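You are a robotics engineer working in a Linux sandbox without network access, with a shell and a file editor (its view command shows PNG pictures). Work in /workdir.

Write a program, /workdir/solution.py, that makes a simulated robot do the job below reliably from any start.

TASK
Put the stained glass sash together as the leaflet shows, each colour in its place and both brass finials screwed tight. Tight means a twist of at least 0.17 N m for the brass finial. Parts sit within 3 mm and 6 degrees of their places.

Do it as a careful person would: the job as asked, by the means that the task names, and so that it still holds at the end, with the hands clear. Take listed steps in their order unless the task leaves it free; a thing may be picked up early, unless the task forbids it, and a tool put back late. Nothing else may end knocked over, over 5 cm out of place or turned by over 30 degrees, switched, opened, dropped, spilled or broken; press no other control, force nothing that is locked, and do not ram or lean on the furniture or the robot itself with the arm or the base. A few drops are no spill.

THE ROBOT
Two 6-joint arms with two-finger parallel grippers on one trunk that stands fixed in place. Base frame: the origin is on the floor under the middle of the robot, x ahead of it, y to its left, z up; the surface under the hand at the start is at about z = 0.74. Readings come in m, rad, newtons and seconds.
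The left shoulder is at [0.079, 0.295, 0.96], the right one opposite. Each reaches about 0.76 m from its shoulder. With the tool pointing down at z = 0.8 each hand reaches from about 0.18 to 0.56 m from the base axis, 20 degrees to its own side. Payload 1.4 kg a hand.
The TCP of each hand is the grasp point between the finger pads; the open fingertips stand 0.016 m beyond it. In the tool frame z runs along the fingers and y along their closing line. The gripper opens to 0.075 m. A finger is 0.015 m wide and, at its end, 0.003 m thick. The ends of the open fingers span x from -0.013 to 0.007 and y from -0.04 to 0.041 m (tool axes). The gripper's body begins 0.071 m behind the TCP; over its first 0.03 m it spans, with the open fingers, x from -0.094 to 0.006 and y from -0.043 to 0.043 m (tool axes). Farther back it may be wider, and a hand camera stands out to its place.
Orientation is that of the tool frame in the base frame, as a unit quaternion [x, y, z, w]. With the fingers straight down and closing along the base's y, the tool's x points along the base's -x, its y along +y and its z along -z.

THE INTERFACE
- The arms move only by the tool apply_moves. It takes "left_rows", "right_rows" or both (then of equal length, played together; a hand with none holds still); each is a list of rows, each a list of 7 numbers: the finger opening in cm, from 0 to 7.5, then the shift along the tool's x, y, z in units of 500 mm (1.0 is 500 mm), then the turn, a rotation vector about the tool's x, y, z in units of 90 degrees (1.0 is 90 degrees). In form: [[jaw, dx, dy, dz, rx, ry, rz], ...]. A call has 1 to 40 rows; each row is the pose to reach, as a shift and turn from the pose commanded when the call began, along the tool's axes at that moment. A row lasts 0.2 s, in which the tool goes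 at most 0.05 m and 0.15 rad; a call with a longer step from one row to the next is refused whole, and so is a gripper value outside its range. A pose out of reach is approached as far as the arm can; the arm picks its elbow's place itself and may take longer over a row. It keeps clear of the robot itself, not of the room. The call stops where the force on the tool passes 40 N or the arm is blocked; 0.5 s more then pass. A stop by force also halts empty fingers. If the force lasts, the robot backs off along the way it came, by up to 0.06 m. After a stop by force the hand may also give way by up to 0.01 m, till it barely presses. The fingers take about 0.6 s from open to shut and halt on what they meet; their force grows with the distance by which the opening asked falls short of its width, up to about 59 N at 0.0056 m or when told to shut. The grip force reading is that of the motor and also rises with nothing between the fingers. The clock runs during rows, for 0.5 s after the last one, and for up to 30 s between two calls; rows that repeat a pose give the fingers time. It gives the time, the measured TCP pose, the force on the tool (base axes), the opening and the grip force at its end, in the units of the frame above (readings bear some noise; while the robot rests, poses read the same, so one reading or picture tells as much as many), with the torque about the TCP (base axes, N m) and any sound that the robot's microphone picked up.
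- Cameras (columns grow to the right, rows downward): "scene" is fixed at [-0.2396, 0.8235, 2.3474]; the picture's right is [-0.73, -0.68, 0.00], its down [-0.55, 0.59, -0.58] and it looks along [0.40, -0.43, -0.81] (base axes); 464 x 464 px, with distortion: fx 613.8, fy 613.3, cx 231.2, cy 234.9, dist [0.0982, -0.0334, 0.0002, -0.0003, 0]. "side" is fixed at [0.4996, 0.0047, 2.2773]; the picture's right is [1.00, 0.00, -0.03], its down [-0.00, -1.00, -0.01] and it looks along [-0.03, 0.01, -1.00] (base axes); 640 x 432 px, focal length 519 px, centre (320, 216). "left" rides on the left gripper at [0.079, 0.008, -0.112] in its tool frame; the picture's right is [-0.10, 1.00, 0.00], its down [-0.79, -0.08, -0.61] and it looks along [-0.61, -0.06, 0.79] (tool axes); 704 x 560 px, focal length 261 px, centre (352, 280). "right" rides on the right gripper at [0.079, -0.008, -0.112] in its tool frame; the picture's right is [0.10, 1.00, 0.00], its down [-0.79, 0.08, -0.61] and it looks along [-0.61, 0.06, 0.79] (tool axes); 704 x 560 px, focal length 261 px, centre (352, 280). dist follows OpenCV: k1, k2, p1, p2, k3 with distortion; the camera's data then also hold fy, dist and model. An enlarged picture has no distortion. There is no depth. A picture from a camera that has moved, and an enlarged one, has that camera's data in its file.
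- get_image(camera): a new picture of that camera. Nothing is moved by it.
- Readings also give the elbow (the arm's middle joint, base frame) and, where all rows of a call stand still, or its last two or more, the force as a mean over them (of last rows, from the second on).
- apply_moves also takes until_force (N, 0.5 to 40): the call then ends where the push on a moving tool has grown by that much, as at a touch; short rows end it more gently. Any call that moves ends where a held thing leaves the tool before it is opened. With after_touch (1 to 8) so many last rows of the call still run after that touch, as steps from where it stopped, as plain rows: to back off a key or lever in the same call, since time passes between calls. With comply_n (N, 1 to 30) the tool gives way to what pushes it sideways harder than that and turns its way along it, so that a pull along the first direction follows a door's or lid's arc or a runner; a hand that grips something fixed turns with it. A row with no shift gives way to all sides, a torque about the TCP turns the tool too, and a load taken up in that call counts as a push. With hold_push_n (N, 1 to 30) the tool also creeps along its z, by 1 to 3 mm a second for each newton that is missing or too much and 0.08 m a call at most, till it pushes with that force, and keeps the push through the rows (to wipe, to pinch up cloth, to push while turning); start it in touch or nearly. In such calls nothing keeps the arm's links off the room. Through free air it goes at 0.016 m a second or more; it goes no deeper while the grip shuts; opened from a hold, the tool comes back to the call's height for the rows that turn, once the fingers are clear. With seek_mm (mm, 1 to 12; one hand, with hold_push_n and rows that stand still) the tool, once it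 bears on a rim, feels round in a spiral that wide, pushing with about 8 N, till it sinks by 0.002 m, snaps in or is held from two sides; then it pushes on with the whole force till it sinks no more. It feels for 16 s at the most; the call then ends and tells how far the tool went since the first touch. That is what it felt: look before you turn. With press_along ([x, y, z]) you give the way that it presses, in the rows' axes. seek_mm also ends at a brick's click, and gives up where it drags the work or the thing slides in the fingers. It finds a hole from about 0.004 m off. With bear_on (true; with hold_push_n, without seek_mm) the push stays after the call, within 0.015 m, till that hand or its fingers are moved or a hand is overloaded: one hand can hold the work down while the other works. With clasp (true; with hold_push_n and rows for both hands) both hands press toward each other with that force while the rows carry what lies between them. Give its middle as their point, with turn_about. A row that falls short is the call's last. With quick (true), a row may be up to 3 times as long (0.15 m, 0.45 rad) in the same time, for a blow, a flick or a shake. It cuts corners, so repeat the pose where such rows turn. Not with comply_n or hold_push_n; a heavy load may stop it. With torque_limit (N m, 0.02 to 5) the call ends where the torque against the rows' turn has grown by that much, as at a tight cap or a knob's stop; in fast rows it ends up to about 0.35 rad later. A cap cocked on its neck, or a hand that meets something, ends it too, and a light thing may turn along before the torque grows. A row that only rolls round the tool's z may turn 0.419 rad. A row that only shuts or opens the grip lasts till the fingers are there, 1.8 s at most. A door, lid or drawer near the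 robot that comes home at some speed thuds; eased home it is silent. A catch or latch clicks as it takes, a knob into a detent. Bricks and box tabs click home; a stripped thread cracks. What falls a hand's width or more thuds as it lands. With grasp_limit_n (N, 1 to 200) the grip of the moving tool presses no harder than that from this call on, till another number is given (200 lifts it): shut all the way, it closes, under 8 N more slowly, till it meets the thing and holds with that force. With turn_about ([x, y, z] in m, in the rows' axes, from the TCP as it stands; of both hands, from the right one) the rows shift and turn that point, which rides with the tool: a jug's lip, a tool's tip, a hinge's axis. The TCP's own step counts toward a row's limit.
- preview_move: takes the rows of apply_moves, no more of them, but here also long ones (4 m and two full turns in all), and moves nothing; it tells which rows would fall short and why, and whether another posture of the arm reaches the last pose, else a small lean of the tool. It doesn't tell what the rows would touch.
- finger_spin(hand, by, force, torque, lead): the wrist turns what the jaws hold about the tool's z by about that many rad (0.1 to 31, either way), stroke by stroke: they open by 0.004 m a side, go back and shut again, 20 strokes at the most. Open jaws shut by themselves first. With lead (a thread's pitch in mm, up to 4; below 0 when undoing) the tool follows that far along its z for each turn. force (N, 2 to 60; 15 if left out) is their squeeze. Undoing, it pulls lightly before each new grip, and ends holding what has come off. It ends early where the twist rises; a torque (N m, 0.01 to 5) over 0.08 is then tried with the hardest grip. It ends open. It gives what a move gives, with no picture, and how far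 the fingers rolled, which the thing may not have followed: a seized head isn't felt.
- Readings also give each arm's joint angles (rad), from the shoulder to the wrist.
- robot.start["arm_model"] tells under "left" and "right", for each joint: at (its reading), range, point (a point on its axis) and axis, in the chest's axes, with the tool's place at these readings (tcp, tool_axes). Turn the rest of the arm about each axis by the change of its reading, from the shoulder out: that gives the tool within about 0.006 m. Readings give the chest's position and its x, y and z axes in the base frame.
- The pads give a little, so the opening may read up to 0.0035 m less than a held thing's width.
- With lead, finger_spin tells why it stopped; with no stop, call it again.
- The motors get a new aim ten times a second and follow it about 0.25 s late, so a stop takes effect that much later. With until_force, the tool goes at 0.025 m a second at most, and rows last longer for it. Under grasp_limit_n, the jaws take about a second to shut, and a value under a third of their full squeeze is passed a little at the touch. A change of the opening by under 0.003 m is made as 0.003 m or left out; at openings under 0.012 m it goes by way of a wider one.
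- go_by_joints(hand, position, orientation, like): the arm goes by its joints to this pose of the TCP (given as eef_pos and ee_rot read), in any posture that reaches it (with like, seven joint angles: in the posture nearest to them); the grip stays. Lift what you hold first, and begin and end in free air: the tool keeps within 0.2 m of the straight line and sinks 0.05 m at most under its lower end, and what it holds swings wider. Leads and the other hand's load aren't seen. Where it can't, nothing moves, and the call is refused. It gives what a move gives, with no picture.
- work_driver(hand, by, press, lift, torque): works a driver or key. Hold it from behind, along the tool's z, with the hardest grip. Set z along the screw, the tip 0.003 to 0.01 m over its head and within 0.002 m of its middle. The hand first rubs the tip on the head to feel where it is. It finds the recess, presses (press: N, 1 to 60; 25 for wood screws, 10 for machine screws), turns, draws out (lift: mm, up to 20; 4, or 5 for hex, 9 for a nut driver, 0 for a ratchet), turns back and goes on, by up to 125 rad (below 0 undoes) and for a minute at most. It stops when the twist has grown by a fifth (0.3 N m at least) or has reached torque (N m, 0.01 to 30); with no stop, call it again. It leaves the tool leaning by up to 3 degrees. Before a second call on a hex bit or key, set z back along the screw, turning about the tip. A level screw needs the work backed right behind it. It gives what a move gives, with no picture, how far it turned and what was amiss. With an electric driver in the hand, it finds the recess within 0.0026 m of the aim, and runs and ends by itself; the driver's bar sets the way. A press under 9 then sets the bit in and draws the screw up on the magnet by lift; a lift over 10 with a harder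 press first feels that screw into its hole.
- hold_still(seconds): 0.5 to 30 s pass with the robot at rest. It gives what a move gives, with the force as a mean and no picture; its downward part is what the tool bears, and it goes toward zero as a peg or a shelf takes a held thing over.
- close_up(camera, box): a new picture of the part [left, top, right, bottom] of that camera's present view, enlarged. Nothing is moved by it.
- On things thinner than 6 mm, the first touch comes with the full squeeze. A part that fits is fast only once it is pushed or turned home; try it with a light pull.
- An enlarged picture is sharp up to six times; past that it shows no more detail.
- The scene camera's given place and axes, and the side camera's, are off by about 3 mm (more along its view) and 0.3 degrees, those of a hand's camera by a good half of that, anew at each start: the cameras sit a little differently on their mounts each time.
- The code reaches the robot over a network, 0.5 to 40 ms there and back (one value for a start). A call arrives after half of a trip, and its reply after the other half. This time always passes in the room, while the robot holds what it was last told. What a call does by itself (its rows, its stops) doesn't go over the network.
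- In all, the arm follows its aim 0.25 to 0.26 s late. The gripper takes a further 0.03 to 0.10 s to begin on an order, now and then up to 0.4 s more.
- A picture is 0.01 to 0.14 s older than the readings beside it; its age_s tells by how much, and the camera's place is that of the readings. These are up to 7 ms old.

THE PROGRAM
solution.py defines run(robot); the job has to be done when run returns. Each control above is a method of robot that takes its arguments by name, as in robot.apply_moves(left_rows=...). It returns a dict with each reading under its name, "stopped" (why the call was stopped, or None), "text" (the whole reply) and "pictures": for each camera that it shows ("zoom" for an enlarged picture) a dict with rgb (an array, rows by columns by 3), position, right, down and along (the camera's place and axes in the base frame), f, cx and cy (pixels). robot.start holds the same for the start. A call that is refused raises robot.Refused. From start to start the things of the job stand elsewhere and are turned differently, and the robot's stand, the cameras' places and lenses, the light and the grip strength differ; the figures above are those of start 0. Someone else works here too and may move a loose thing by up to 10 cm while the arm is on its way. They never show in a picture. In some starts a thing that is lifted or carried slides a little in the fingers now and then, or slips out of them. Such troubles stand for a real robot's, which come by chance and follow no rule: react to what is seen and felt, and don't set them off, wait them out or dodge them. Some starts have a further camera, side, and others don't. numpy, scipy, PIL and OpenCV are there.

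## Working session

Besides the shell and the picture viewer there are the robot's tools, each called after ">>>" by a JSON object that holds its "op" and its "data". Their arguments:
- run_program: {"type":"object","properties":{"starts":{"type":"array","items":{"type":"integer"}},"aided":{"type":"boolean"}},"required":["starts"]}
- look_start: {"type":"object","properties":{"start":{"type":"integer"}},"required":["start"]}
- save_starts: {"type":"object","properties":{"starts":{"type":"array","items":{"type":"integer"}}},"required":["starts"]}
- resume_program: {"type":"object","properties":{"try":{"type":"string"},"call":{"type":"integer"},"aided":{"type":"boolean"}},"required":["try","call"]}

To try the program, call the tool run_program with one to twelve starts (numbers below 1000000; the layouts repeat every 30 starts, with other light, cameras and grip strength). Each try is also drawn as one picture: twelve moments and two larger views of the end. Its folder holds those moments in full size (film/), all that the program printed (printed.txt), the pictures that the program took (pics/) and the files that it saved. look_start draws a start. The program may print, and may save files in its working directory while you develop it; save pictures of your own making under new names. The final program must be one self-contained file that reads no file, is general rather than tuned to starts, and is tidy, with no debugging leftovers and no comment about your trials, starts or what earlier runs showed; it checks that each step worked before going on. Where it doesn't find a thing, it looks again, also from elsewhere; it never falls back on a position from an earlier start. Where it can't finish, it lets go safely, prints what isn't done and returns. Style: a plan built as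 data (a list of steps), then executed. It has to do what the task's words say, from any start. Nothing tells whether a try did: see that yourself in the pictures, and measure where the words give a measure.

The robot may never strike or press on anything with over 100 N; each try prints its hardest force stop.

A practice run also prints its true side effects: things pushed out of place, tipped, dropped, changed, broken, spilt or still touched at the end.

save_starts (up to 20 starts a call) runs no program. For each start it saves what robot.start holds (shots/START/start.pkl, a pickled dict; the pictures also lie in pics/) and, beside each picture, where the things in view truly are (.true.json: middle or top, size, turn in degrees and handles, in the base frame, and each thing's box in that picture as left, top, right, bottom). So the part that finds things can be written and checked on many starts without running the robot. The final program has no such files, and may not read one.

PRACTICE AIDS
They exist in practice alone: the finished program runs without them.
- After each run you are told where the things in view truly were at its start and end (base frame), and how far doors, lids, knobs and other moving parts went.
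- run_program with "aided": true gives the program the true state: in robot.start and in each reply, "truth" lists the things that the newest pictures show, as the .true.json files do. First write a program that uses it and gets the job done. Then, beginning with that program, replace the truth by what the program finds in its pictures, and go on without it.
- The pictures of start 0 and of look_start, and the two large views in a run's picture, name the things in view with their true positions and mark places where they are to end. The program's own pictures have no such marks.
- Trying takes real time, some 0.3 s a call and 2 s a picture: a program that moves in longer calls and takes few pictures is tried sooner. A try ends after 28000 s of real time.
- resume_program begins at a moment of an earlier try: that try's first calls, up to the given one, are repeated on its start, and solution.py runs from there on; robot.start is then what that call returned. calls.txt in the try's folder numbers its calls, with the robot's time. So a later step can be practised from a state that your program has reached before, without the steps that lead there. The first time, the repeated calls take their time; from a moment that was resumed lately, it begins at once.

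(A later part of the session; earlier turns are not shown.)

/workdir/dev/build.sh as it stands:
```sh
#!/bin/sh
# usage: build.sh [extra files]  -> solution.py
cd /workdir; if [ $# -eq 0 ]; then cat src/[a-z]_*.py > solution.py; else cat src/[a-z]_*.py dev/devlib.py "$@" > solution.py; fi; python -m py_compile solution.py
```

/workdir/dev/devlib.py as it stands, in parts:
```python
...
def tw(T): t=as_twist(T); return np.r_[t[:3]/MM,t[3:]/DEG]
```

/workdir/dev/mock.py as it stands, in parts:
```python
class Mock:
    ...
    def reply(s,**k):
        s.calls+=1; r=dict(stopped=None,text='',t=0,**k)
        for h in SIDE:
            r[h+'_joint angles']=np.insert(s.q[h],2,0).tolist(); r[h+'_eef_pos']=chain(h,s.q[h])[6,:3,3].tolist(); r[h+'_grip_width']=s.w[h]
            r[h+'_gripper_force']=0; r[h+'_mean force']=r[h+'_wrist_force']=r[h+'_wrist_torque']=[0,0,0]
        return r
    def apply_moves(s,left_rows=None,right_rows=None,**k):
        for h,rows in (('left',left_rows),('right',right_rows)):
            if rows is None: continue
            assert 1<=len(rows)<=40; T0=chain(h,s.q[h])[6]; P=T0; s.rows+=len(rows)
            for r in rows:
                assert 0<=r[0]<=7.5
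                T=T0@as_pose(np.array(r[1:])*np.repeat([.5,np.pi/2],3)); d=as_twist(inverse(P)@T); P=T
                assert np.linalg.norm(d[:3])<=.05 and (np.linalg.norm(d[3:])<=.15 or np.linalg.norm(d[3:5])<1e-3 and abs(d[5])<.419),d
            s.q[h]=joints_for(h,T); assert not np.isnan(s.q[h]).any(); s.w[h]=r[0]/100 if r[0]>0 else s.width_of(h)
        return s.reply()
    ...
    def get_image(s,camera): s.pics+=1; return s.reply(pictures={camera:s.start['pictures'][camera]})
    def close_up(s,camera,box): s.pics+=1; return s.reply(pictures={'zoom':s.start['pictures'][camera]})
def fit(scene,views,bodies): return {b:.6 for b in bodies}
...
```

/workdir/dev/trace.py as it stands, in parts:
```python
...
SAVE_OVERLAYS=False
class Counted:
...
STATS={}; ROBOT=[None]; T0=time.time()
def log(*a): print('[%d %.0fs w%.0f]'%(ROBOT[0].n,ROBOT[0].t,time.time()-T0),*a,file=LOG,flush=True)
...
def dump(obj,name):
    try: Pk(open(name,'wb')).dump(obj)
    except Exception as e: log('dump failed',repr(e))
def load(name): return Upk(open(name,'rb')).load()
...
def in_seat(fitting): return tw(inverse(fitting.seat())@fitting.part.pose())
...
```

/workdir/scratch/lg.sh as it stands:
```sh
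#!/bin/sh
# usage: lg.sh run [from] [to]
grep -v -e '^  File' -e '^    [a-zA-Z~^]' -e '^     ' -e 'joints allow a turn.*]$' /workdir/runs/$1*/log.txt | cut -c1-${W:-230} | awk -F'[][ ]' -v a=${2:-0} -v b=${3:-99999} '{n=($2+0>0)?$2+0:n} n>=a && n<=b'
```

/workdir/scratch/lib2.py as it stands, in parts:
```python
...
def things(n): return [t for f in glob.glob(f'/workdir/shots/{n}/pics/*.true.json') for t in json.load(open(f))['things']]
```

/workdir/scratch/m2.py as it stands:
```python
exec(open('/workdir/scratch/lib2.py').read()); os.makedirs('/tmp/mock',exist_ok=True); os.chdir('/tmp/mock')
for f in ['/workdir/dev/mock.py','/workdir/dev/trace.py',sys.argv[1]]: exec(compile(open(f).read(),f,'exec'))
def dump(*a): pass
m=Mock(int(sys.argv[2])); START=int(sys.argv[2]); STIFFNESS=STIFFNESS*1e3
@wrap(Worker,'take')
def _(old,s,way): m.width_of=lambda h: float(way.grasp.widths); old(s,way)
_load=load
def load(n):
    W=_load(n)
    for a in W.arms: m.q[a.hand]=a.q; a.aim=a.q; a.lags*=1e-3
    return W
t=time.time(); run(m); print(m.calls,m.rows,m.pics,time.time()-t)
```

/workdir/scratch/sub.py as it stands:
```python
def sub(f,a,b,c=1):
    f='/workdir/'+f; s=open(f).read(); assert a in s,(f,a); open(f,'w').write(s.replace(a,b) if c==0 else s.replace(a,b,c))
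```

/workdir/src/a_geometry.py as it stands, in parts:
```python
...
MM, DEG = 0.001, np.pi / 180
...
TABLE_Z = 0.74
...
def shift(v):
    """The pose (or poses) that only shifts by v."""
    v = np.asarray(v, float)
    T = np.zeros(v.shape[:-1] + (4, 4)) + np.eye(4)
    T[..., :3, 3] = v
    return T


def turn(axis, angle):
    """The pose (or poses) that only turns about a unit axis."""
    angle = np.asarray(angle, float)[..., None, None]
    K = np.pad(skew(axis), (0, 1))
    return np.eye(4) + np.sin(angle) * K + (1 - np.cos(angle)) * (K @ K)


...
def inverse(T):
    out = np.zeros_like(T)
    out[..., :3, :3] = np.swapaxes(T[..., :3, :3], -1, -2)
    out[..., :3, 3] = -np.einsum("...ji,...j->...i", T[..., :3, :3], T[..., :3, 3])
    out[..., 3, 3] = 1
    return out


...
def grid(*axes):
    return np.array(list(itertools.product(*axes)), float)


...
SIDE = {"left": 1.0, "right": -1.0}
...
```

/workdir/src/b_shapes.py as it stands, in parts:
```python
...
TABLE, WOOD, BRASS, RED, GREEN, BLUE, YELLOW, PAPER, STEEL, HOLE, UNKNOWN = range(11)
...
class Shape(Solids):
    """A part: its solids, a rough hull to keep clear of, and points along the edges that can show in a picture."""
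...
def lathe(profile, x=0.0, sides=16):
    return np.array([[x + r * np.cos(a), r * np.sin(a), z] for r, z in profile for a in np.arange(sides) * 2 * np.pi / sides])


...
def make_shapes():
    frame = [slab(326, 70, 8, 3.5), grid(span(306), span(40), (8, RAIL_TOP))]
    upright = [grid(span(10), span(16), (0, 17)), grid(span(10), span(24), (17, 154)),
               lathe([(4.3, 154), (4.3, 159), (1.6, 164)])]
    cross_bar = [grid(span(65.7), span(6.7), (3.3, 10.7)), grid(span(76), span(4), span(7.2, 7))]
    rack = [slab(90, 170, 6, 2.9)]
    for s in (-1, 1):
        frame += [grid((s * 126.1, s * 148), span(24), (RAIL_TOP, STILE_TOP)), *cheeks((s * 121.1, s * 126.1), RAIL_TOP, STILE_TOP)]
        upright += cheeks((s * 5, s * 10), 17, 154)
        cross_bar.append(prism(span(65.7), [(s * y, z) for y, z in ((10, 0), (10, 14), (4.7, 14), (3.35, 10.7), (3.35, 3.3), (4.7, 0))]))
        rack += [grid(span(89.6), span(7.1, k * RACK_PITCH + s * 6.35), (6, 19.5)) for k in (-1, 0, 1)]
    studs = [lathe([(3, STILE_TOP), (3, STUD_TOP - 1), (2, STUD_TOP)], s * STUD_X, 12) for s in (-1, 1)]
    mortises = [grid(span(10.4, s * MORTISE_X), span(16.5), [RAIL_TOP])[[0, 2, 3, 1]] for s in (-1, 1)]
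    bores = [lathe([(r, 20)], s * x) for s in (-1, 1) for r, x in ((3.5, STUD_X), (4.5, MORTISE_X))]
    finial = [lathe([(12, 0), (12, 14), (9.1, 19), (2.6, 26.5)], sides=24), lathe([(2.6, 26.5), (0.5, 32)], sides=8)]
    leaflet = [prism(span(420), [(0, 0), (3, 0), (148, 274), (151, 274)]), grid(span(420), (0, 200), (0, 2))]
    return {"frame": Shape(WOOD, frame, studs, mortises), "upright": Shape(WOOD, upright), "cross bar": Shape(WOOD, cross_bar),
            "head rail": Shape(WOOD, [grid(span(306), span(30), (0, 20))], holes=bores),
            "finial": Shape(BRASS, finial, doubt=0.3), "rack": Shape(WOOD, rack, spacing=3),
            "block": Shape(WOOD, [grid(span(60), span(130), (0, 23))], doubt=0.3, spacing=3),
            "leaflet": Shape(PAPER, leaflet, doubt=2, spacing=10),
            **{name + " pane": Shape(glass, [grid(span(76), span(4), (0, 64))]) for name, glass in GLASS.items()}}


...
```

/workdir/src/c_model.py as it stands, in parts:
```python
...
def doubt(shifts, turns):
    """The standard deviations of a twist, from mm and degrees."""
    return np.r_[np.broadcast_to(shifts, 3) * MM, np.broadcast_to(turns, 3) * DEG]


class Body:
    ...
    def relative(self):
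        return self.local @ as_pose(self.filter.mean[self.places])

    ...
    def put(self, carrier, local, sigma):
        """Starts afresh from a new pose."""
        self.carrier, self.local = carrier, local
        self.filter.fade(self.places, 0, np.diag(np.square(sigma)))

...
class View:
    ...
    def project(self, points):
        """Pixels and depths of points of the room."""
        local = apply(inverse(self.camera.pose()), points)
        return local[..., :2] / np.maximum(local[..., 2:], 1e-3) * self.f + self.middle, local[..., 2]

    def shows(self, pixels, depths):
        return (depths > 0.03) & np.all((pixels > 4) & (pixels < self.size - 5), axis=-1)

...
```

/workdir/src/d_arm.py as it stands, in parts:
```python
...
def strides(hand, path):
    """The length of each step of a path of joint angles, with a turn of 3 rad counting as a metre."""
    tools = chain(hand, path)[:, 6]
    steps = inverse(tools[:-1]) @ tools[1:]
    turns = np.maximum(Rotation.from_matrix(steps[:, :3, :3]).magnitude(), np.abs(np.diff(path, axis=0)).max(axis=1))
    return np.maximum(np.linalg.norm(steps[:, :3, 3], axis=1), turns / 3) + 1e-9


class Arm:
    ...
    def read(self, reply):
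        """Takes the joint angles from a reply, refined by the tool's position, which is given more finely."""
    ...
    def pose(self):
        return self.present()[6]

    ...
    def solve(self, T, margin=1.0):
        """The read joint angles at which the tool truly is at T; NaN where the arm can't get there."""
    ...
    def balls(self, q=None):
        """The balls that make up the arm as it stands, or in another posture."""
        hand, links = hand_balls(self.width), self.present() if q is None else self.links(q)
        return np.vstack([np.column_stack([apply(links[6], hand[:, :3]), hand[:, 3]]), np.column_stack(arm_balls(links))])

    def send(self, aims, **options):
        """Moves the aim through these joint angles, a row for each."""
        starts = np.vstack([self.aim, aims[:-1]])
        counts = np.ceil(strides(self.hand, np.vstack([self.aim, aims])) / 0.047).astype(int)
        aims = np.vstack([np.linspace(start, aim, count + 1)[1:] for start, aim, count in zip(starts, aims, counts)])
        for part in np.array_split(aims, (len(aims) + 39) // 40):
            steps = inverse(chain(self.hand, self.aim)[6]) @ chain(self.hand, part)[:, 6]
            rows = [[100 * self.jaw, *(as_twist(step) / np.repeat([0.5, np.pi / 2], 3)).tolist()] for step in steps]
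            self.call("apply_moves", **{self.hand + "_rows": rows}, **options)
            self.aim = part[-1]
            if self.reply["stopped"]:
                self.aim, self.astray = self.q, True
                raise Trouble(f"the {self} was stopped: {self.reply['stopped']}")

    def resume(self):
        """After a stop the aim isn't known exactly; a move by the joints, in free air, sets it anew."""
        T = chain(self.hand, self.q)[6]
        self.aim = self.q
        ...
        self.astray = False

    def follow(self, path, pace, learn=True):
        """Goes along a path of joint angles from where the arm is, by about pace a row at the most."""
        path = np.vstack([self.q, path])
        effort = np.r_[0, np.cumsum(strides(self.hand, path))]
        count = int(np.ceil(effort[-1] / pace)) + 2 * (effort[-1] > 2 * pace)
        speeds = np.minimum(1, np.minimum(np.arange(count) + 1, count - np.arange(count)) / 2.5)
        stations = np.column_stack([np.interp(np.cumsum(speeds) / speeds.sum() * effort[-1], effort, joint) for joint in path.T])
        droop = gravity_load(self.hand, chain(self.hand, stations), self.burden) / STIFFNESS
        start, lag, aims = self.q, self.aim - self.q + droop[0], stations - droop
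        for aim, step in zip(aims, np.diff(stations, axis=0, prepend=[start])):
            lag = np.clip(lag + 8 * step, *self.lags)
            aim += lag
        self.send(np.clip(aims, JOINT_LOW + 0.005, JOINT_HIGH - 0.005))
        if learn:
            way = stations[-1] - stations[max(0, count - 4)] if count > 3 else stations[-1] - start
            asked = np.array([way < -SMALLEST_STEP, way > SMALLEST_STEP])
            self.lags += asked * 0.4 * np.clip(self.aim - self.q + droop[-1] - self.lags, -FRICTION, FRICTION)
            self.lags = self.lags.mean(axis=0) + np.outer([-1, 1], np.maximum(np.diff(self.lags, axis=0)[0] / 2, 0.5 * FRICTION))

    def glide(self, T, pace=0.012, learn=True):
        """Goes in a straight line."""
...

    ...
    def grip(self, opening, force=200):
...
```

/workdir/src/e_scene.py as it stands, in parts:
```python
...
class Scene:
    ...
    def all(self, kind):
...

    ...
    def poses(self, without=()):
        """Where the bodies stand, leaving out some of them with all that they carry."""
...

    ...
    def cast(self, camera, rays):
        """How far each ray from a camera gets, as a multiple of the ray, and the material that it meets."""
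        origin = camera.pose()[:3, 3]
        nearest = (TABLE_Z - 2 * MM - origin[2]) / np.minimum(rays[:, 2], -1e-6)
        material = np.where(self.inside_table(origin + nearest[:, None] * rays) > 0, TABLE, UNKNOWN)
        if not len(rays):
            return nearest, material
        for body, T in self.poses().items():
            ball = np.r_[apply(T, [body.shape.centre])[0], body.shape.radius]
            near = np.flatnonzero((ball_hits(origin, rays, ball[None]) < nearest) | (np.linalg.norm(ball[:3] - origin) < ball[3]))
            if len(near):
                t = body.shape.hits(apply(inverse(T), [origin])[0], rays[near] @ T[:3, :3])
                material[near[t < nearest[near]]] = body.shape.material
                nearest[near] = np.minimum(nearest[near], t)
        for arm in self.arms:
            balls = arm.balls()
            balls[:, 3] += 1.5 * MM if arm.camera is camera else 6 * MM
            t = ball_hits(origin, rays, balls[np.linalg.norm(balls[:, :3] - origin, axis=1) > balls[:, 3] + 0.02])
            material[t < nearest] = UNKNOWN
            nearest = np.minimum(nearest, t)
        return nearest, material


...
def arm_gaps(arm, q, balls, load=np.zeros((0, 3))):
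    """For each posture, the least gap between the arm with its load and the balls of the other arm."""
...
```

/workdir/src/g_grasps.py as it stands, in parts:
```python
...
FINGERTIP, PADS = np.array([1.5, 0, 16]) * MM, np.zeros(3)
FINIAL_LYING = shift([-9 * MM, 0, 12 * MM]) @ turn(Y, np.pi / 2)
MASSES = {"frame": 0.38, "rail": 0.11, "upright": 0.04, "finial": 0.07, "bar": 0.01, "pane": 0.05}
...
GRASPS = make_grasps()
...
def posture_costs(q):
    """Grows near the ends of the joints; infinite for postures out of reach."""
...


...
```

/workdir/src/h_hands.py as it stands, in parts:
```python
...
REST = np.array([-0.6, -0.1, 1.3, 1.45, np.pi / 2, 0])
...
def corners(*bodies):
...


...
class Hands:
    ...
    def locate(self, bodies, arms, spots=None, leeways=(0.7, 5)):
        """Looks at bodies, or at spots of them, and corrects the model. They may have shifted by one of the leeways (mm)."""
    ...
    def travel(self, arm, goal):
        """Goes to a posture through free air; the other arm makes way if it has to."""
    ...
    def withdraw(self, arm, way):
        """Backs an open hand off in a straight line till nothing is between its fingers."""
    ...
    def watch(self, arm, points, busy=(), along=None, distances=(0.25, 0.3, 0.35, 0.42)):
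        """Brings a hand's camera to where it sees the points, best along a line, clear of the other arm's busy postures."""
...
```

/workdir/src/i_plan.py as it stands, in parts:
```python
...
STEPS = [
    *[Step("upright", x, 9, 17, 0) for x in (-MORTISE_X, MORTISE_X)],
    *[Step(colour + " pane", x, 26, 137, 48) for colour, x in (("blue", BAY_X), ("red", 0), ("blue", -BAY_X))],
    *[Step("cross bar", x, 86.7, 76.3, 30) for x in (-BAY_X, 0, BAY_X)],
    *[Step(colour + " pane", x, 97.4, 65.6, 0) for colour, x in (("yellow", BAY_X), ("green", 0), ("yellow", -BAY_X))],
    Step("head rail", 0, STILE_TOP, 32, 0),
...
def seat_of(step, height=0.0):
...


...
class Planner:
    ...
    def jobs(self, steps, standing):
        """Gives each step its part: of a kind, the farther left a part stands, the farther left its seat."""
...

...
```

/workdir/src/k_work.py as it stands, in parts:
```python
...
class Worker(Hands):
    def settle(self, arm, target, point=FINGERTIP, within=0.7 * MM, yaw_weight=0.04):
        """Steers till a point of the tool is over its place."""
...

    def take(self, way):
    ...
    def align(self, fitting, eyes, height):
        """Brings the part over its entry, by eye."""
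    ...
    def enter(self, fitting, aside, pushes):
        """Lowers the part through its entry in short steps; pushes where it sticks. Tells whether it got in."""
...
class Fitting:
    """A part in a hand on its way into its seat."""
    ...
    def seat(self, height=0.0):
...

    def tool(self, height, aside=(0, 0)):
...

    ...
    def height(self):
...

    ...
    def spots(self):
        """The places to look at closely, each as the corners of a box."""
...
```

View /tmp/a.png

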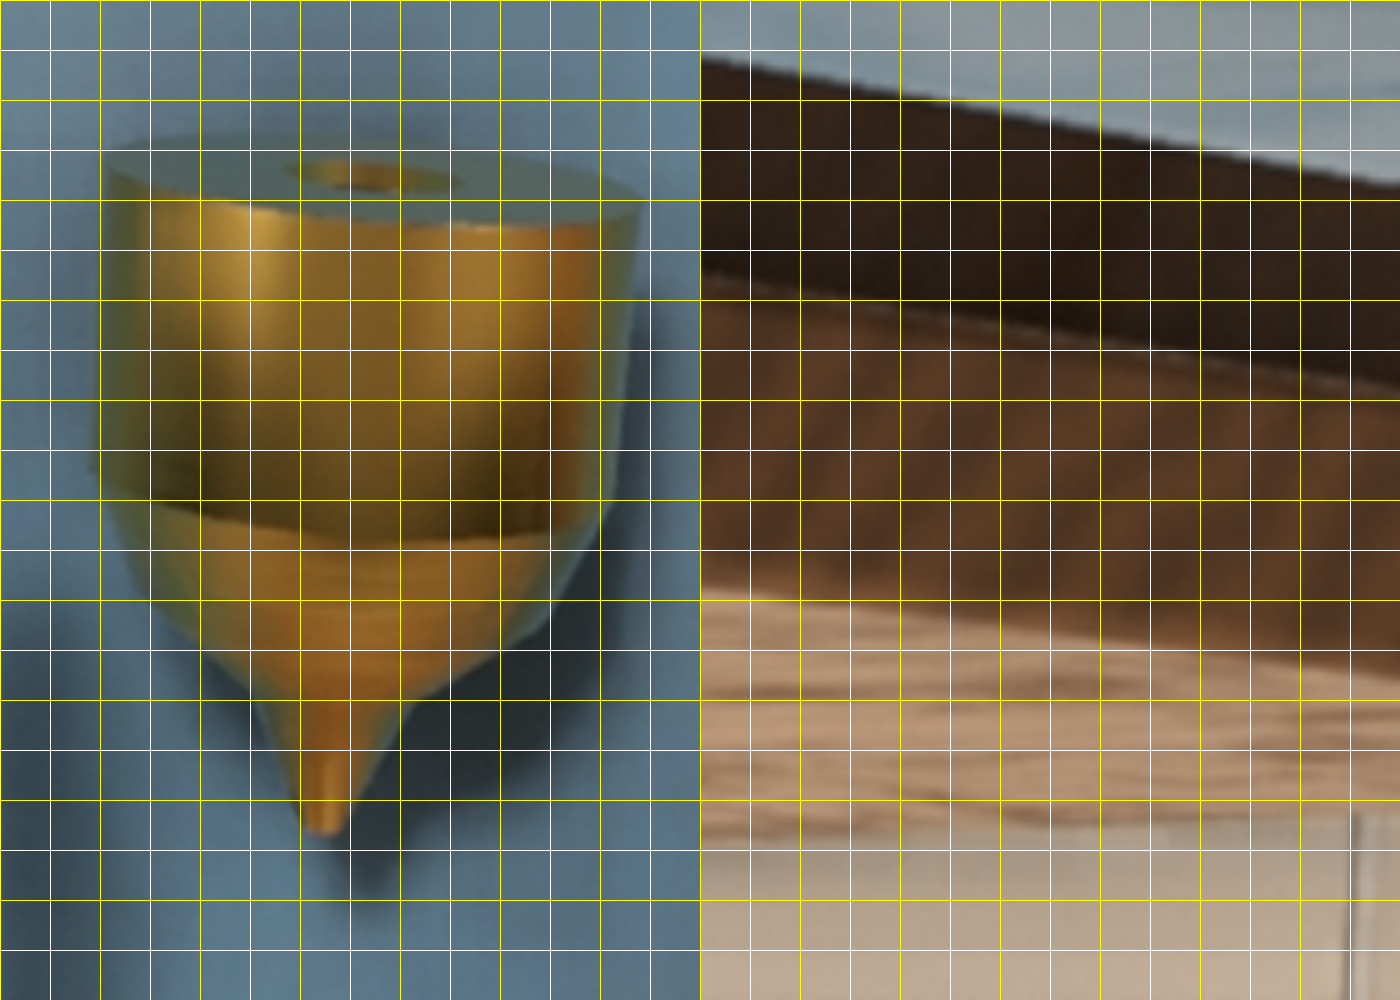

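```bash
cd /workdir && cat > /tmp/e.py <<'EOF'
exec(open('/workdir/scratch/sub.py').read())
sub('src/b_shapes.py','''    finial = [lathe([(12, 0), (12, 14), (9.1, 19), (2.6, 26.5)], sides=24), lathe([(2.6, 26.5), (0.5, 32)], sides=8)]
''','''    finial = [lathe([(12.5, 0), (12.5, 14.4)], sides=24), lathe([(12.4, 14.4), (9.7, 20.8), (3.75, 25.6)], sides=24),
              lathe([(3.75, 25.6), (1, 32)], sides=12)]
''')
sub('src/b_shapes.py','Shape(BRASS, finial, doubt=0.3)','Shape(BRASS, finial, doubt=0.2)')
sub('src/g_grasps.py','shift([-9 * MM, 0, 12 * MM])','shift([-9 * MM, 0, 12.3 * MM])')
f='src/d_arm.py'
sub(f,'def follow(self, path, pace, learn=True):','def follow(self, path, pace, learn=True, **options):')
sub(f,'JOINT_HIGH - 0.005))','JOINT_HIGH - 0.005), **options)')
sub(f,'''        counts = np.ceil(strides(self.hand, np.vstack([self.aim, aims])) / 0.047).astype(int)''','''        counts = np.ceil(strides(self.hand, np.vstack([self.aim, aims])) / (0.14 if options.get("quick") else 0.047)).astype(int)''')
sub('src/e_scene.py','else 6 * MM','else 3 * MM')
sub('dev/mock.py','assert np.linalg.norm(d[:3])<=.05','d=d/(3 if k.get("quick") else 1); assert np.linalg.norm(d[:3])<=.05')
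EOF
python /tmp/e.py
cat > dev/ex9.py <<'EOF'
RESUME='/workdir/runs/018_start7/state_0225.pkl'; SAVE_OVERLAYS=True; UPTO=13
def tru(self):
    t=ROBOT[0].last.get('truth') or []; t=t.get('things',t) if isinstance(t,dict) else t
    return [(x['name'][:6],x['centre'],x['yaw'],x.get('tilt')) for x in t if x['name'] in('brass finial','sash frame') and x['centre'][2]>.8]
def wrench(arm): return 'F',np.round(arm.reply[arm.hand+'_wrist_force'],1),'T',np.round(arm.reply[arm.hand+'_wrist_torque'],2),'lag',((arm.aim-arm.q)*1000).round(0)
def stroke_turns(arm,seat):
    angles=np.arange(360,-360,-5)*DEG; G=GRASPS['finial'].poses[0]
    q=arm.solve(seat@shift(np.array([0*Z,.034*Z]))[:,None]@turn(Z,angles)@G); ok=np.isfinite(posture_costs(q)).all(axis=0)
    runs=[r[ok[r]] for r in np.split(np.arange(len(ok)),np.flatnonzero(np.diff(ok))+1)]; r=max(runs,key=len); cut=max(0,len(r)-41)//2
    return angles[r[cut:len(r)-cut]]
def install_finial(self,step,way):
    arm,part=way.arm,way.body; G=GRASPS['finial'].poses[0]
    self.take(way); arm.glide(shift(.012*Z)@arm.pose(),0.008,learn=False)
    angles=stroke_turns(arm,self.frame.pose()@seat_of(step)); log('range',angles[[0,-1]]/DEG)
    part.put(arm,part.relative()@way.grasp.poses@inverse(G),doubt([1,1,1],1))
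    fitting=Fitting(step,arm,part,self.frame,turn(Z,angles[0])); turns=turn(Z,angles-angles[0])
    self.travel(arm,arm.solve(fitting.tool(fitting.entry+0.018),margin=0.5))
    busy=arm.solve(fitting.seat()@turns[::6]@G,margin=0)
    eyes=[arm]+self.watch(arm.other,np.vstack(fitting.spots()),busy,arm.pose()[:3,0])
    self.locate([part,self.frame],eyes,[corners(part,self.frame)])
    self.align(fitting,eyes,fitting.entry+5*MM); self.enter(fitting,(0,0),False)
    self.locate([part,self.frame],eyes,fitting.spots(),leeways=(1,)); log('seat',in_seat(fitting),tru(self))
    hold=inverse(part.relative()); h=fitting.height(); arm.burden=[]; limit=.25; stops=0
    for i in range(14):
        path=arm.solve(fitting.seat(h-1*MM)@turns@hold,margin=.2); q0=arm.q[5]
        try: arm.follow(path,0.04 if not stops else .015,learn=False,torque_limit=limit)
        except Trouble: stops+=1; limit+=.15
        log('stroke',i,'rolled %.2f'%(arm.q[5]-q0),*wrench(arm),'tool',tw(inverse(fitting.seat())@arm.pose())[:3])
        arm.grip(.036); k=np.abs(path[:,5]-arm.q[5]).argmin()
        part.put(self.frame,seat_of(step,h),doubt([.3,.3,2],1))
        if k>1: arm.follow(path[:k][::-1],0.09,quick=True)
        try: self.locate([part,self.frame],eyes,fitting.spots(),leeways=(1,4))
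        except Lost: pass
        h=fitting.height(); hold=G; log('seat',tw(inverse(seat_of(step))@part.relative()),tru(self))
        if stops>=4: break
        self.settle(arm,fitting.seat(h)@G,within=1*MM); arm.grip(0,25)
    self.withdraw(arm,Z)
def run(robot):
    ROBOT[0]=robot=Counted(robot)
    W=load(RESUME); robot.n=int(RESUME[-8:-4]); sc=W.scene; P=W.planner; F=W.frame
    try:
        while W.done<UPTO:
            dump(W,'state_%04d.pkl'%robot.n)
            step,part=P.jobs(STEPS[W.done:],sc.poses())[0]; log('STEP',step)
            install_finial(W,step,P.fitting(step,part,sc.poses()))
            W.done+=1
        dump(W,'state_%04d.pkl'%robot.n)
    except Exception as e:
        log(traceback.format_exc()); print(repr(e))
    log(STATS,'cpu',time.process_time())
EOF
dev/build.sh dev/trace.py dev/ex9.py && OMP_NUM_THREADS=1 python scratch/m2.py /workdir/dev/ex9.py 7 2>&1 | grep -v look | cut -c1-200 | (head -18; tail -3)
```

```text
[225 0s w0] STEP Step(kind='finial', x=-136, z=183, entry=12, fall=0)
[225 0s w0] take finial right hand grasp [  1.   0.  20.   0. 180.   0.]  at [ 42.7 -48.2  75.6]
[231 0s w0]   settle 0 [ 0.2  -0.09  0.05] -> [ 0.2  -0.09  0.05] [-0.02 -0.04  0.  ]
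[232 0s w0]   width 24.0 force 0
[233 0s w0] range [  20. -180.]
[238 0s w1]   settle 1 [ -0.48   1.5  -12.95] -> [ 0.27  0.18 -0.18] [ 0.01 -0.    0.12]
[241 0s w1]   settle 1 [ 0.27  0.18 -2.18] -> [ 0.02  0.01 -0.05] [-0.04  0.07  0.12]
[245 0s w1]   enter True (0.0 0.0 15.1) (0.0 0.0 11.6) (0.0 0.0 8.2) (0.0 0.0 4.9) (-0.0 0.0 1.4) [ 0.   0.  -0.1]
[247 0s w1] seat [-0.    0.    1.4   0.    0.01 -0.12] []
[248 0s w1] stroke 0 rolled 3.22 F [0 0 0] T [0 0 0] lag [-0.  0. -0.  0. -0.  0.] tool [-0.15  0.53 20.18]
[252 0s w1] seat [0.  0.  1.4 0.  0.  0. ] []
[252 0s w1]   settle 0 [0.02 0.23 1.09] -> [0.02 0.23 1.09] [ 0.05 -0.01  0.  ]
[254 0s w1] stroke 1 rolled 3.23 F [0 0 0] T [0 0 0] lag [-0.  0. -0. -0. -0.  0.] tool [-0.29  0.58 20.23]
[258 0s w1] seat [0.  0.  1.4 0.  0.  0. ] []
[258 0s w1]   settle 0 [0.12 0.11 1.05] -> [0.12 0.11 1.05] [ 0.03 -0.03 -0.  ]
[260 0s w1] stroke 2 rolled 3.23 F [0 0 0] T [0 0 0] lag [-0.  0. -0. -0.  0.  0.] tool [-0.28  0.58 20.23]
[264 0s w1] seat [0.  0.  1.4 0.  0.  0. ] []
[264 0s w1]   settle 0 [0.12 0.11 1.05] -> [0.12 0.11 1.05] [ 0.03 -0.03 -0.  ]
```

>>> {"op": "resume_program", "data": {"try": "018_start7", "call": 225, "aided": true}}

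```text
start 7: the program ran to its end; ended at 626 s after 127 calls; force stops 0; side effects: or nut is still touched; picture: runs/019_start7/film.png
truly, at the start (base frame, m): sash frame middle [0.476, 0.027, 0.837], turned -87.0 degrees; upright bar middle [0.454, 0.458, 0.828], turned -88.0 degrees; upright bar middle [0.524, 0.46, 0.828], turned -88.0 degrees; blue pane middle [0.407, 0.268, 0.778], turned -85.0 degrees; red pane middle [0.512, -0.219, 0.778], turned -73.0 degrees; blue pane middle [0.398, -0.255, 0.778], turned -73.0 degrees; yellow pane middle [0.455, -0.237, 0.778], turned -73.0 degrees; green pane middle [0.527, 0.278, 0.778], turned -85.0 degrees; yellow pane middle [0.467, 0.273, 0.778], turned -85.0 degrees; cross bar middle [0.658, 0.094, 0.747], turned -159.0 degrees; cross bar middle [0.382, 0.156, 0.747], turned -63.0 degrees; cross bar middle [0.564, 0.142, 0.747], turned -88.0 degrees; head rail middle [0.277, -0.164, 0.75], turned 101.0 degrees; brass finial middle [0.297, 0.482, 0.752], turned 168.0 degrees; brass finial middle [0.362, 0.012, 0.752], turned -32.0 degrees; mullion block middle [0.489, 0.459, 0.751], turned -88.0 degrees
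truly, at the end (base frame, m): sash frame middle [0.341, -0.025, 0.86], turned -72.0 degrees; upright bar middle [0.328, 0.015, 0.847], turned 108.0 degrees; upright bar middle [0.354, -0.067, 0.86], turned 108.0 degrees; blue pane middle [0.316, 0.052, 0.808], turned -72.0 degrees; red pane middle [0.512, -0.219, 0.778], turned -73.0 degrees; blue pane middle [0.398, -0.255, 0.778], turned -73.0 degrees; yellow pane middle [0.455, -0.237, 0.778], turned -73.0 degrees; green pane middle [0.527, 0.278, 0.778], turned -85.0 degrees; yellow pane middle [0.467, 0.273, 0.778], turned -85.0 degrees; cross bar middle [0.361, 0.42, 0.747], turned -87.0 degrees; cross bar middle [0.382, 0.156, 0.747], turned -63.0 degrees; cross bar middle [0.564, 0.142, 0.747], turned -88.0 degrees; head rail middle [0.337, -0.016, 0.935], turned 108.0 degrees; brass finial middle [0.323, 0.54, 0.756], turned 124.0 degrees; brass finial middle [0.377, -0.14, 0.98], turned -61.0 degrees; pane rack middle [0.455, -0.237, 0.75], turned -73.0 degrees
```

```bash
cd /workdir; W=260 scratch/lg.sh 019 232 | grep -v -e settle | sed 's/brass /f/; s/sash f/F/; s/, None//g' | head -64
```

```text
[232 386s w71]   width 23.2 force 60
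[233 387s w72] range [  20. -180.]
[237 398s w89]   look rl finial 0.28/0.29 d[ 0.3  0.4 -0.4  0.7 -1.4 -0. ]; frame 0.65/0.65 d[-0.2  0.2  0.   0.  -0.   0. ]
[240 404s w98]   look rl finial 0.31 d[-0.2  0.   0.4 -0.1  0.7  0.1]; frame 0.59 d[ 0.6  0.4 -0.   0.  -0.   0. ]
[249 415s w114]   enter False (0.3 -0.2 14.5) (0.5 -0.4 13.5) (0.6 0.5 10.8) (-0.4 0.6 6.5) (0.3 0.3 5.1) (0.4 0.2 5.0) (0.1 0.0 4.8) P(0.2 0.3 4.8) P(0.6 0.5 4.5) [ 0.2 -0.1 -0.2]
[251 415s w117]   look rl finial 0.39 d[-0.3  0.   0.3 -0.2  0.4 -0. ]; frame 0.59 d[-0.3  0.4 -0.  -0.   0.   0.1]
[251 415s w117] seat [-0.42  0.15  5.79  0.11  0.48 -0.48] [('F', [0.343, -0.001, 0.838], -70.0, 0), ('f', [0.389, -0.129, 0.945], -52.0, 0)]
[252 422s w131] stroke 0 rolled 3.22 F [4.3 2.8 1.9] T [-0.09  0.19  0.08] lag [ -4. -18.  15. -10.  -5.   9.] tool [-1.76  0.08 24.83]
[256 427s w138]   look rl finial 0.32/0.32 d[-0.3 -0.1 -0.7 -0.   0.5  0.2]; frame 0.52/0.57 d[-0.2 -0.  -0.   0.  -0.  -0.1]
[256 427s w138] seat [-0.35 -0.1   5.13 -0.02  0.53  0.16] [('F', [0.343, -0.001, 0.837], -70.0, 0), ('f', [0.389, -0.129, 0.944], 109.0, 0)]
[258 438s w154] stroke 1 rolled 3.23 F [4.3 1.6 1.7] T [-0.03  0.1   0.1 ] lag [ -3. -20.  12.  -3.  -3.   8.] tool [-2.02 -0.09 23.48]
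[262 443s w160]   look rl finial 0.34/0.34 d[-0.3 -0.1 -0.6  0.1  0.3  0. ]; frame 0.53/0.53 d[-0.5  0.1 -0.   0.  -0.   0. ]
[262 443s w160] seat [-0.29 -0.06  4.5   0.15  0.35  0.03] [('F', [0.343, -0.001, 0.837], -70.0, 0), ('f', [0.389, -0.129, 0.944], -92.0, 0)]
[265 454s w179] stroke 2 rolled 3.24 F [4.  2.7 0.5] T [-0.1   0.14  0.06] lag [ -4. -12.   6.   2.   4.  11.] tool [-1.06 -0.04 24.05]
[269 458s w186]   look rl finial 0.36/0.36 d[-0.3 -0.1 -0.5  0.   0.3 -0. ]; frame 0.54/0.54 d[-0.3  0.2  0.   0.   0.  -0. ]
[269 458s w186] seat [-0.33 -0.12  4.03  0.02  0.34 -0.03] [('F', [0.343, -0.001, 0.837], -70.0, 0), ('f', [0.389, -0.129, 0.943], 71.0, 0)]
[271 469s w206] stroke 3 rolled 3.23 F [5.9 2.9 1.4] T [-0.04  0.16  0.08] lag [ -5. -13.   7.   2.   0.   6.] tool [-1.22 -0.1  23.51]
[275 474s w213]   look rl finial 0.37/0.37 d[-0.3 -0.1 -0.6  0.1  0.3  0.1]; frame 0.53/0.54 d[ 0.2  0.3 -0.   0.  -0.  -0. ]
[275 474s w213] seat [-0.33 -0.11  3.43  0.09  0.34  0.07] [('F', [0.343, -0.001, 0.837], -70.0, 0), ('f', [0.389, -0.129, 0.943], -129.0, 0)]
[277 484s w231] stroke 4 rolled 3.23 F [4.6 2.  1.4] T [-0.11  0.08  0.06] lag [ -4. -13.   7.  -1.  -4.   3.] tool [-1.5   0.27 22.78]
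[281 488s w238]   look rl finial 0.37/0.37 d[-0.4  0.2 -0.5 -0.1  0.4  0.1]; frame 0.54/0.54 d[-0.1 -0.2 -0.   0.   0.   0.1]
[281 488s w238] seat [-0.39  0.16  2.94 -0.06  0.36  0.12] [('F', [0.343, -0.001, 0.837], -70.0, 0), ('f', [0.389, -0.129, 0.942], 33.0, 0)]
[286 503s w262] stroke 5 rolled 3.23 F [4.2 1.4 2. ] T [-0.04  0.06  0.08] lag [ -5. -15.   8.  -2.   6.   7.] tool [-0.98  0.38 21.66]
[290 508s w270]   look rl finial 0.35/0.35 d[-0.4  0.1 -0.6  0.   0.3 -0. ]; frame 0.56/0.56 d[-0.2  0.9 -0.   0.  -0.  -0.4]
[290 508s w270] seat [-0.37  0.08  2.39  0.04  0.34 -0.03] [('F', [0.342, -0.002, 0.837], -70.0, 0), ('f', [0.388, -0.13, 0.942], -168.0, 0)]
[294 519s w289] stroke 6 rolled 3.23 F [3.6 2.6 1. ] T [-0.09  0.06  0.05] lag [ -5. -14.   8.   3.   3.   9.] tool [-0.64 -0.31 21.57]
[298 524s w296]   look rl finial 0.36/0.36 d[-0.4  0.1 -0.5 -0.1  0.4  0.4]; frame 0.54/0.54 d[-0.1 -0.1 -0.   0.  -0.  -0. ]
[298 524s w296] seat [-0.38  0.15  1.85 -0.15  0.4   0.38] [('F', [0.342, -0.002, 0.837], -71.0, 0), ('f', [0.388, -0.13, 0.941], -5.0, 0)]
[303 536s w315] stroke 7 rolled 3.23 F [4.3 1.8 0.7] T [0.   0.1  0.06] lag [ -6. -13.   8.  -0.  -0.   3.] tool [-1.16 -0.53 21.35]
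[307 540s w322]   look rl finial 0.38/0.38 d[-0.4  0.  -0.5 -0.1  0.4  0. ]; frame 0.55/0.55 d[-0.3 -0.4  0.   0.  -0.  -0.1]
[307 540s w322] seat [-0.42  0.03  1.32 -0.07  0.39  0.02] [('F', [0.342, -0.002, 0.837], -71.0, 0), ('f', [0.388, -0.13, 0.941], 154.0, 0)]
[310 551s w339] stroke 8 rolled 3.22 F [-2.2  1.2 -2.5] T [-0.03 -0.03  0.08] lag [ -6. -11.   4.   5.   5.  10.] tool [-1.39 -0.03 20.44]
[314 556s w346]   look rl finial 0.35/0.35 d[-0.4 -0.1 -0.6  0.1  0.2  0.3]; frame 0.53/0.53 d[-0.2  0.1 -0.   0.  -0.  -0. ]
[314 556s w346] seat [-0.35 -0.11  0.73  0.14  0.24  0.28] [('F', [0.342, -0.002, 0.837], -71.0, 0), ('f', [0.388, -0.13, 0.94], -44.0, 0)]
[316 567s w366] stroke 9 rolled 3.23 F [2.9 0.3 0.4] T [ 0.08 -0.13  0.06] lag [ -6. -16.   9.  -3.  -1.   8.] tool [-0.41 -0.1  19.25]
[320 572s w372]   look rl finial 0.35/0.34 d[-0.4 -0.1 -0.5  0.3  0.2  0. ]; frame 0.56/0.56 d[-0.2  0.7  0.   0.   0.  -0.2]
[320 572s w372] seat [-0.4  -0.07  0.18  0.29  0.19  0.04] [('F', [0.342, -0.003, 0.837], -71.0, 0), ('f', [0.387, -0.131, 0.939], 116.0, 0)]
[323 584s w392] stroke 10 rolled 3.19 F [2.6 1.4 0.2] T [ 0.08 -0.1   0.25] lag [ -8. -20.  13.  -4.   1.  36.] tool [ 0.38 -0.08 18.74]
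[327 588s w398]   look rl finial 0.37/0.37 d[-0.3 -0.1 -0.5  0.   0.2  0.1]; frame 0.56/0.56 d[ 0.3  1.2  0.   0.   0.  -0.3]
[327 588s w398] seat [-0.33 -0.1  -0.31  0.04  0.21  0.06] [('F', [0.341, -0.003, 0.837], -71.0, 0), ('f', [0.385, -0.132, 0.939], -56.0, 0)]
[331 594s w404]    ! apply_moves stopped in row 3 (right hand): the torque grew by the amount asked; the commanded pose is now the measured one
[331 594s w404] stroke 11 rolled 0.15 F [0.7 1.6 1.6] T [ 0.09 -0.15 -0.07] lag [0. 0. 0. 0. 0. 0.] tool [ 0.96 -0.87 20.02]
[335 596s w409]   look rl finial 0.35/0.35 d[-0.3 -0.1 -0.   0.1  0.  -0. ]; frame 0.66/0.66 d[-0.1 -0.1  0.   0.   0.  -0. ]
[335 596s w409] seat [-0.29 -0.08 -0.35  0.14  0.04 -0.02] [('F', [0.341, -0.003, 0.837], -71.0, 0), ('f', [0.385, -0.132, 0.939], -59.0, 0)]
[338 605s w422]    ! apply_moves stopped in row 24 (right hand): the held thing left the tool; the commanded pose is now the measured one
[338 605s w422] stroke 12 rolled 0.92 F [-0.6  2.1  0.7] T [-0.02 -0.04 -0.02] lag [0. 0. 0. 0. 0. 0.] tool [ 6.7  -9.17 20.08]
[342 608s w427]   look rl finial 0.37/0.37 d[-0.4 -0.1  0.1 -0.1  0.1 -0.2]; frame 0.56/0.56 d[-2.8  1.1  0.   0.  -0.  -0.5]
[342 608s w427] seat [-0.35 -0.13 -0.28 -0.09  0.12 -0.22] [('F', [0.341, -0.006, 0.837], -72.0, 0), ('f', [0.384, -0.136, 0.939], -60.0, 0)]
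[345 617s w440]    ! apply_moves stopped in row 23 (right hand): the held thing left the tool; the commanded pose is now the measured one
[345 617s w440] stroke 13 rolled 0.94 F [-0.7  1.2 -0.7] T [0.06 0.06 0.01] lag [0. 0. 0. 0. 0. 0.] tool [ 5.3  -8.88 18.53]
[349 620s w444]   look rl finial 0.32/0.33 d[-0.4 -0.1  0.  -0.1  0.2  0. ]; frame 0.55/0.55 d[-3.8  1.3  0.   0.  -0.  -0.6]
[349 620s w444] seat [-0.4  -0.13 -0.27 -0.06  0.19  0.02] [('F', [0.341, -0.011, 0.837], -72.0, 0), ('f', [0.383, -0.14, 0.939], -61.0, 0)]
[352 626s w453] {'apply_moves': [91, 347.0799999999999, 817], 'close_up': [36, 23.969999999999995, 0]} cpu 25.781833741
```

```bash
cd /workdir
df -h /workdir | tail -1; cat scratch/lib2.py; cat > scratch/s1.py <<'EOF'
exec(open('/workdir/scratch/lib2.py').read())
exec(open('/workdir/dev/mock.py').read().split('def fit(')[0])
m=Mock(0); W=Worker(m); sc=W.scene
P=grid(np.arange(.2,.81,.02),np.arange(-.66,.67,.02),[TABLE_Z]); ims=[]
for q in ([-.1,-.3,1.7,1.5,np.pi/2,0],[.6,0,1.45,1.5,np.pi/2,.0],[.75,.1,1.35,1.5,np.pi/2,-.75],[-.1,.45,1.0,1.5,np.pi/2,.6],[-.6,-.1,1.5,1.5,np.pi/2,.5],REST):
    a=sc.arms[0]; a.q=np.array(q); sc.arms[1].q=REST; v=a.camera.whole; C=a.camera.pose()
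    ok=v.shows(*v.project(P))&(sc.cast(a.camera,P-C[:3,3])[0]>.99)
    b=a.balls(); print(q,C[:3,3],a.pose()[:3,3],ok.mean().round(2),'low',(b[:,2]-b[:,3])[b[:,0]>.15].min().round(3),'maxx',(b[:,0]+b[:,3]).max().round(2),arm_gaps(a,a.q[None],sc.arms[1].balls()))
    ims.append(np.pad(ok.reshape(31,-1)[::-1,::-1]*255,1,constant_values=128))
cv2.imwrite('/tmp/a.png',cv2.resize(np.vstack([np.hstack(ims[:3]),np.hstack(ims[3:])]).astype(np.uint8),None,fx=5,fy=5,interpolation=0))
import collections
E=collections.defaultdict(list)
for n in range(30):
    for t in things(n): E[t['name']].append(t['centre'][:2])
for k,v in E.items(): print(k,np.min(v,0),np.max(v,0))
S=[pickle.load(open(f'/workdir/shots/{n}/start.pkl','rb')) for n in range(30)]
for h in SIDE: print(h,np.min([s[h+'_eef_pos'] for s in S],0),np.max([s[h+'_eef_pos'] for s in S],0))
EOF
OMP_NUM_THREADS=1 python scratch/s1.py
```

```text
/dev/vda        252G  2.2G   80G   3% /
import glob
for f in sorted(glob.glob('/workdir/src/[a-y]_*.py'))+['/workdir/dev/devlib.py']: exec(compile(open(f).read(),f,'exec'))
class Stub:
    def __init__(s,n): s.start=pickle.load(open(f'/workdir/shots/{n}/start.pkl','rb'))
def things(n): return [t for f in glob.glob(f'/workdir/shots/{n}/pics/*.true.json') for t in json.load(open(f))['things']]
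[-0.1, -0.3, 1.7, 1.5, 1.5707963267948966, 0] [0.14 0.32 1.16] [0.25 0.32 1.07] 0.7 low 1.049 maxx 0.34 [0.49]
[0.6, 0, 1.45, 1.5, 1.5707963267948966, 0.0] [0.2  0.22 1.16] [0.27 0.15 1.06] 0.65 low 1.048 maxx 0.39 [0.38]
[0.75, 0.1, 1.35, 1.5, 1.5707963267948966, -0.75] [0.29 0.21 1.17] [0.3  0.12 1.07] 0.49 low 1.044 maxx 0.37 [0.32]
[-0.1, 0.45, 1.0, 1.5, 1.5707963267948966, 0.6] [0.36 0.27 1.14] [0.44 0.31 1.04] 0.4 low 1.017 maxx 0.55 [0.51]
[-0.6, -0.1, 1.5, 1.5, 1.5707963267948966, 0.5] [0.21 0.34 1.17] [0.27 0.42 1.08] 0.33 low 1.056 maxx 0.37 [0.49]
[-0.6  -0.1   1.3   1.45  1.57  0.  ] [0.18 0.39 1.2 ] [0.29 0.45 1.13] 0.33 low 1.113 maxx 0.38 [0.49]
sash frame [ 0.47 -0.17] [0.69 0.25]
upright bar [0.28 0.15] [0.6  0.53]
blue pane [ 0.28 -0.46] [0.6  0.39]
red pane [ 0.4  -0.46] [ 0.65 -0.14]
yellow pane [ 0.34 -0.46] [0.66 0.39]
green pane [0.43 0.12] [0.71 0.39]
cross bar [ 0.22 -0.52] [0.71 0.41]
head rail [ 0.28 -0.36] [0.45 0.31]
brass finial [ 0.25 -0.43] [0.7  0.59]
mullion block [0.33 0.17] [0.54 0.46]
pane rack [ 0.34 -0.32] [0.53 0.39]
left [0.24 0.1  0.98] [0.34 0.5  1.03]
right [ 0.22 -0.51  0.98] [ 0.32 -0.06  1.03]
```

View /tmp/a.png

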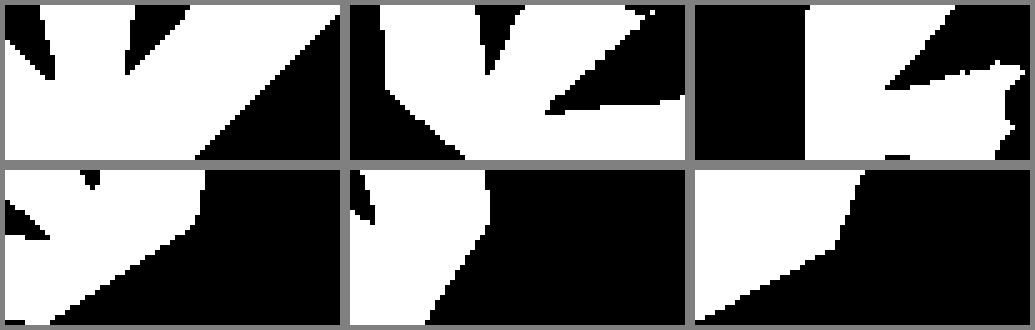

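```bash
cd /workdir && cat > dev/ex10.py <<'EOF'
POST=np.array([[.1,-.3,1.7,1.5,np.pi/2,0],[.6,0,1.45,1.5,np.pi/2,0],[-.1,.45,1.0,1.5,np.pi/2,-.5],[-.35,.05,1.35,1.5,np.pi/2,-.2]])
def pack(r):
    r=dict(r); r['pictures']={k:{**p,'rgb':cv2.imencode('.png',p['rgb'])[1].tobytes()} for k,p in r.get('pictures',{}).items() if k in('left','right','zoom')}; return r
def run(robot):
    W=Worker(robot); out=dict(start=pack(robot.start),views=[]); t=time.time()
    for k,q in enumerate(POST):
        for a in W.arms:
            if a.astray: a.resume()
            if k==1 and a.hand=='right': a.other.follow([POST[2]],.042)
            if not (k==2 and a.hand=='left'): a.follow([q],.042)
            tiles=[pack(robot.close_up(camera=a.hand,box=[x,y,x+352,y+280])) for y in (0,280) for x in (0,352)] if k<3 else []
            out['views'].append(dict(k=k,hand=a.hand,q=[b.q for b in W.arms],slack=[b.slack for b in W.arms],whole=pack(robot.get_image(camera=a.hand)),tiles=tiles))
    out['wall']=(t,time.time()); pickle.dump(out,open('survey.pkl','wb'))
EOF
dev/build.sh dev/ex10.py && cat > /tmp/t.py <<'EOF'
exec(open('/workdir/scratch/lib2.py').read()); os.chdir('/tmp/mock')
exec(open('/workdir/dev/mock.py').read()); exec(open('/workdir/dev/ex10.py').read()); m=Mock(0); run(m); print(m.calls,m.rows)
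EOF
python /tmp/t.py
```

```text
42 59
```

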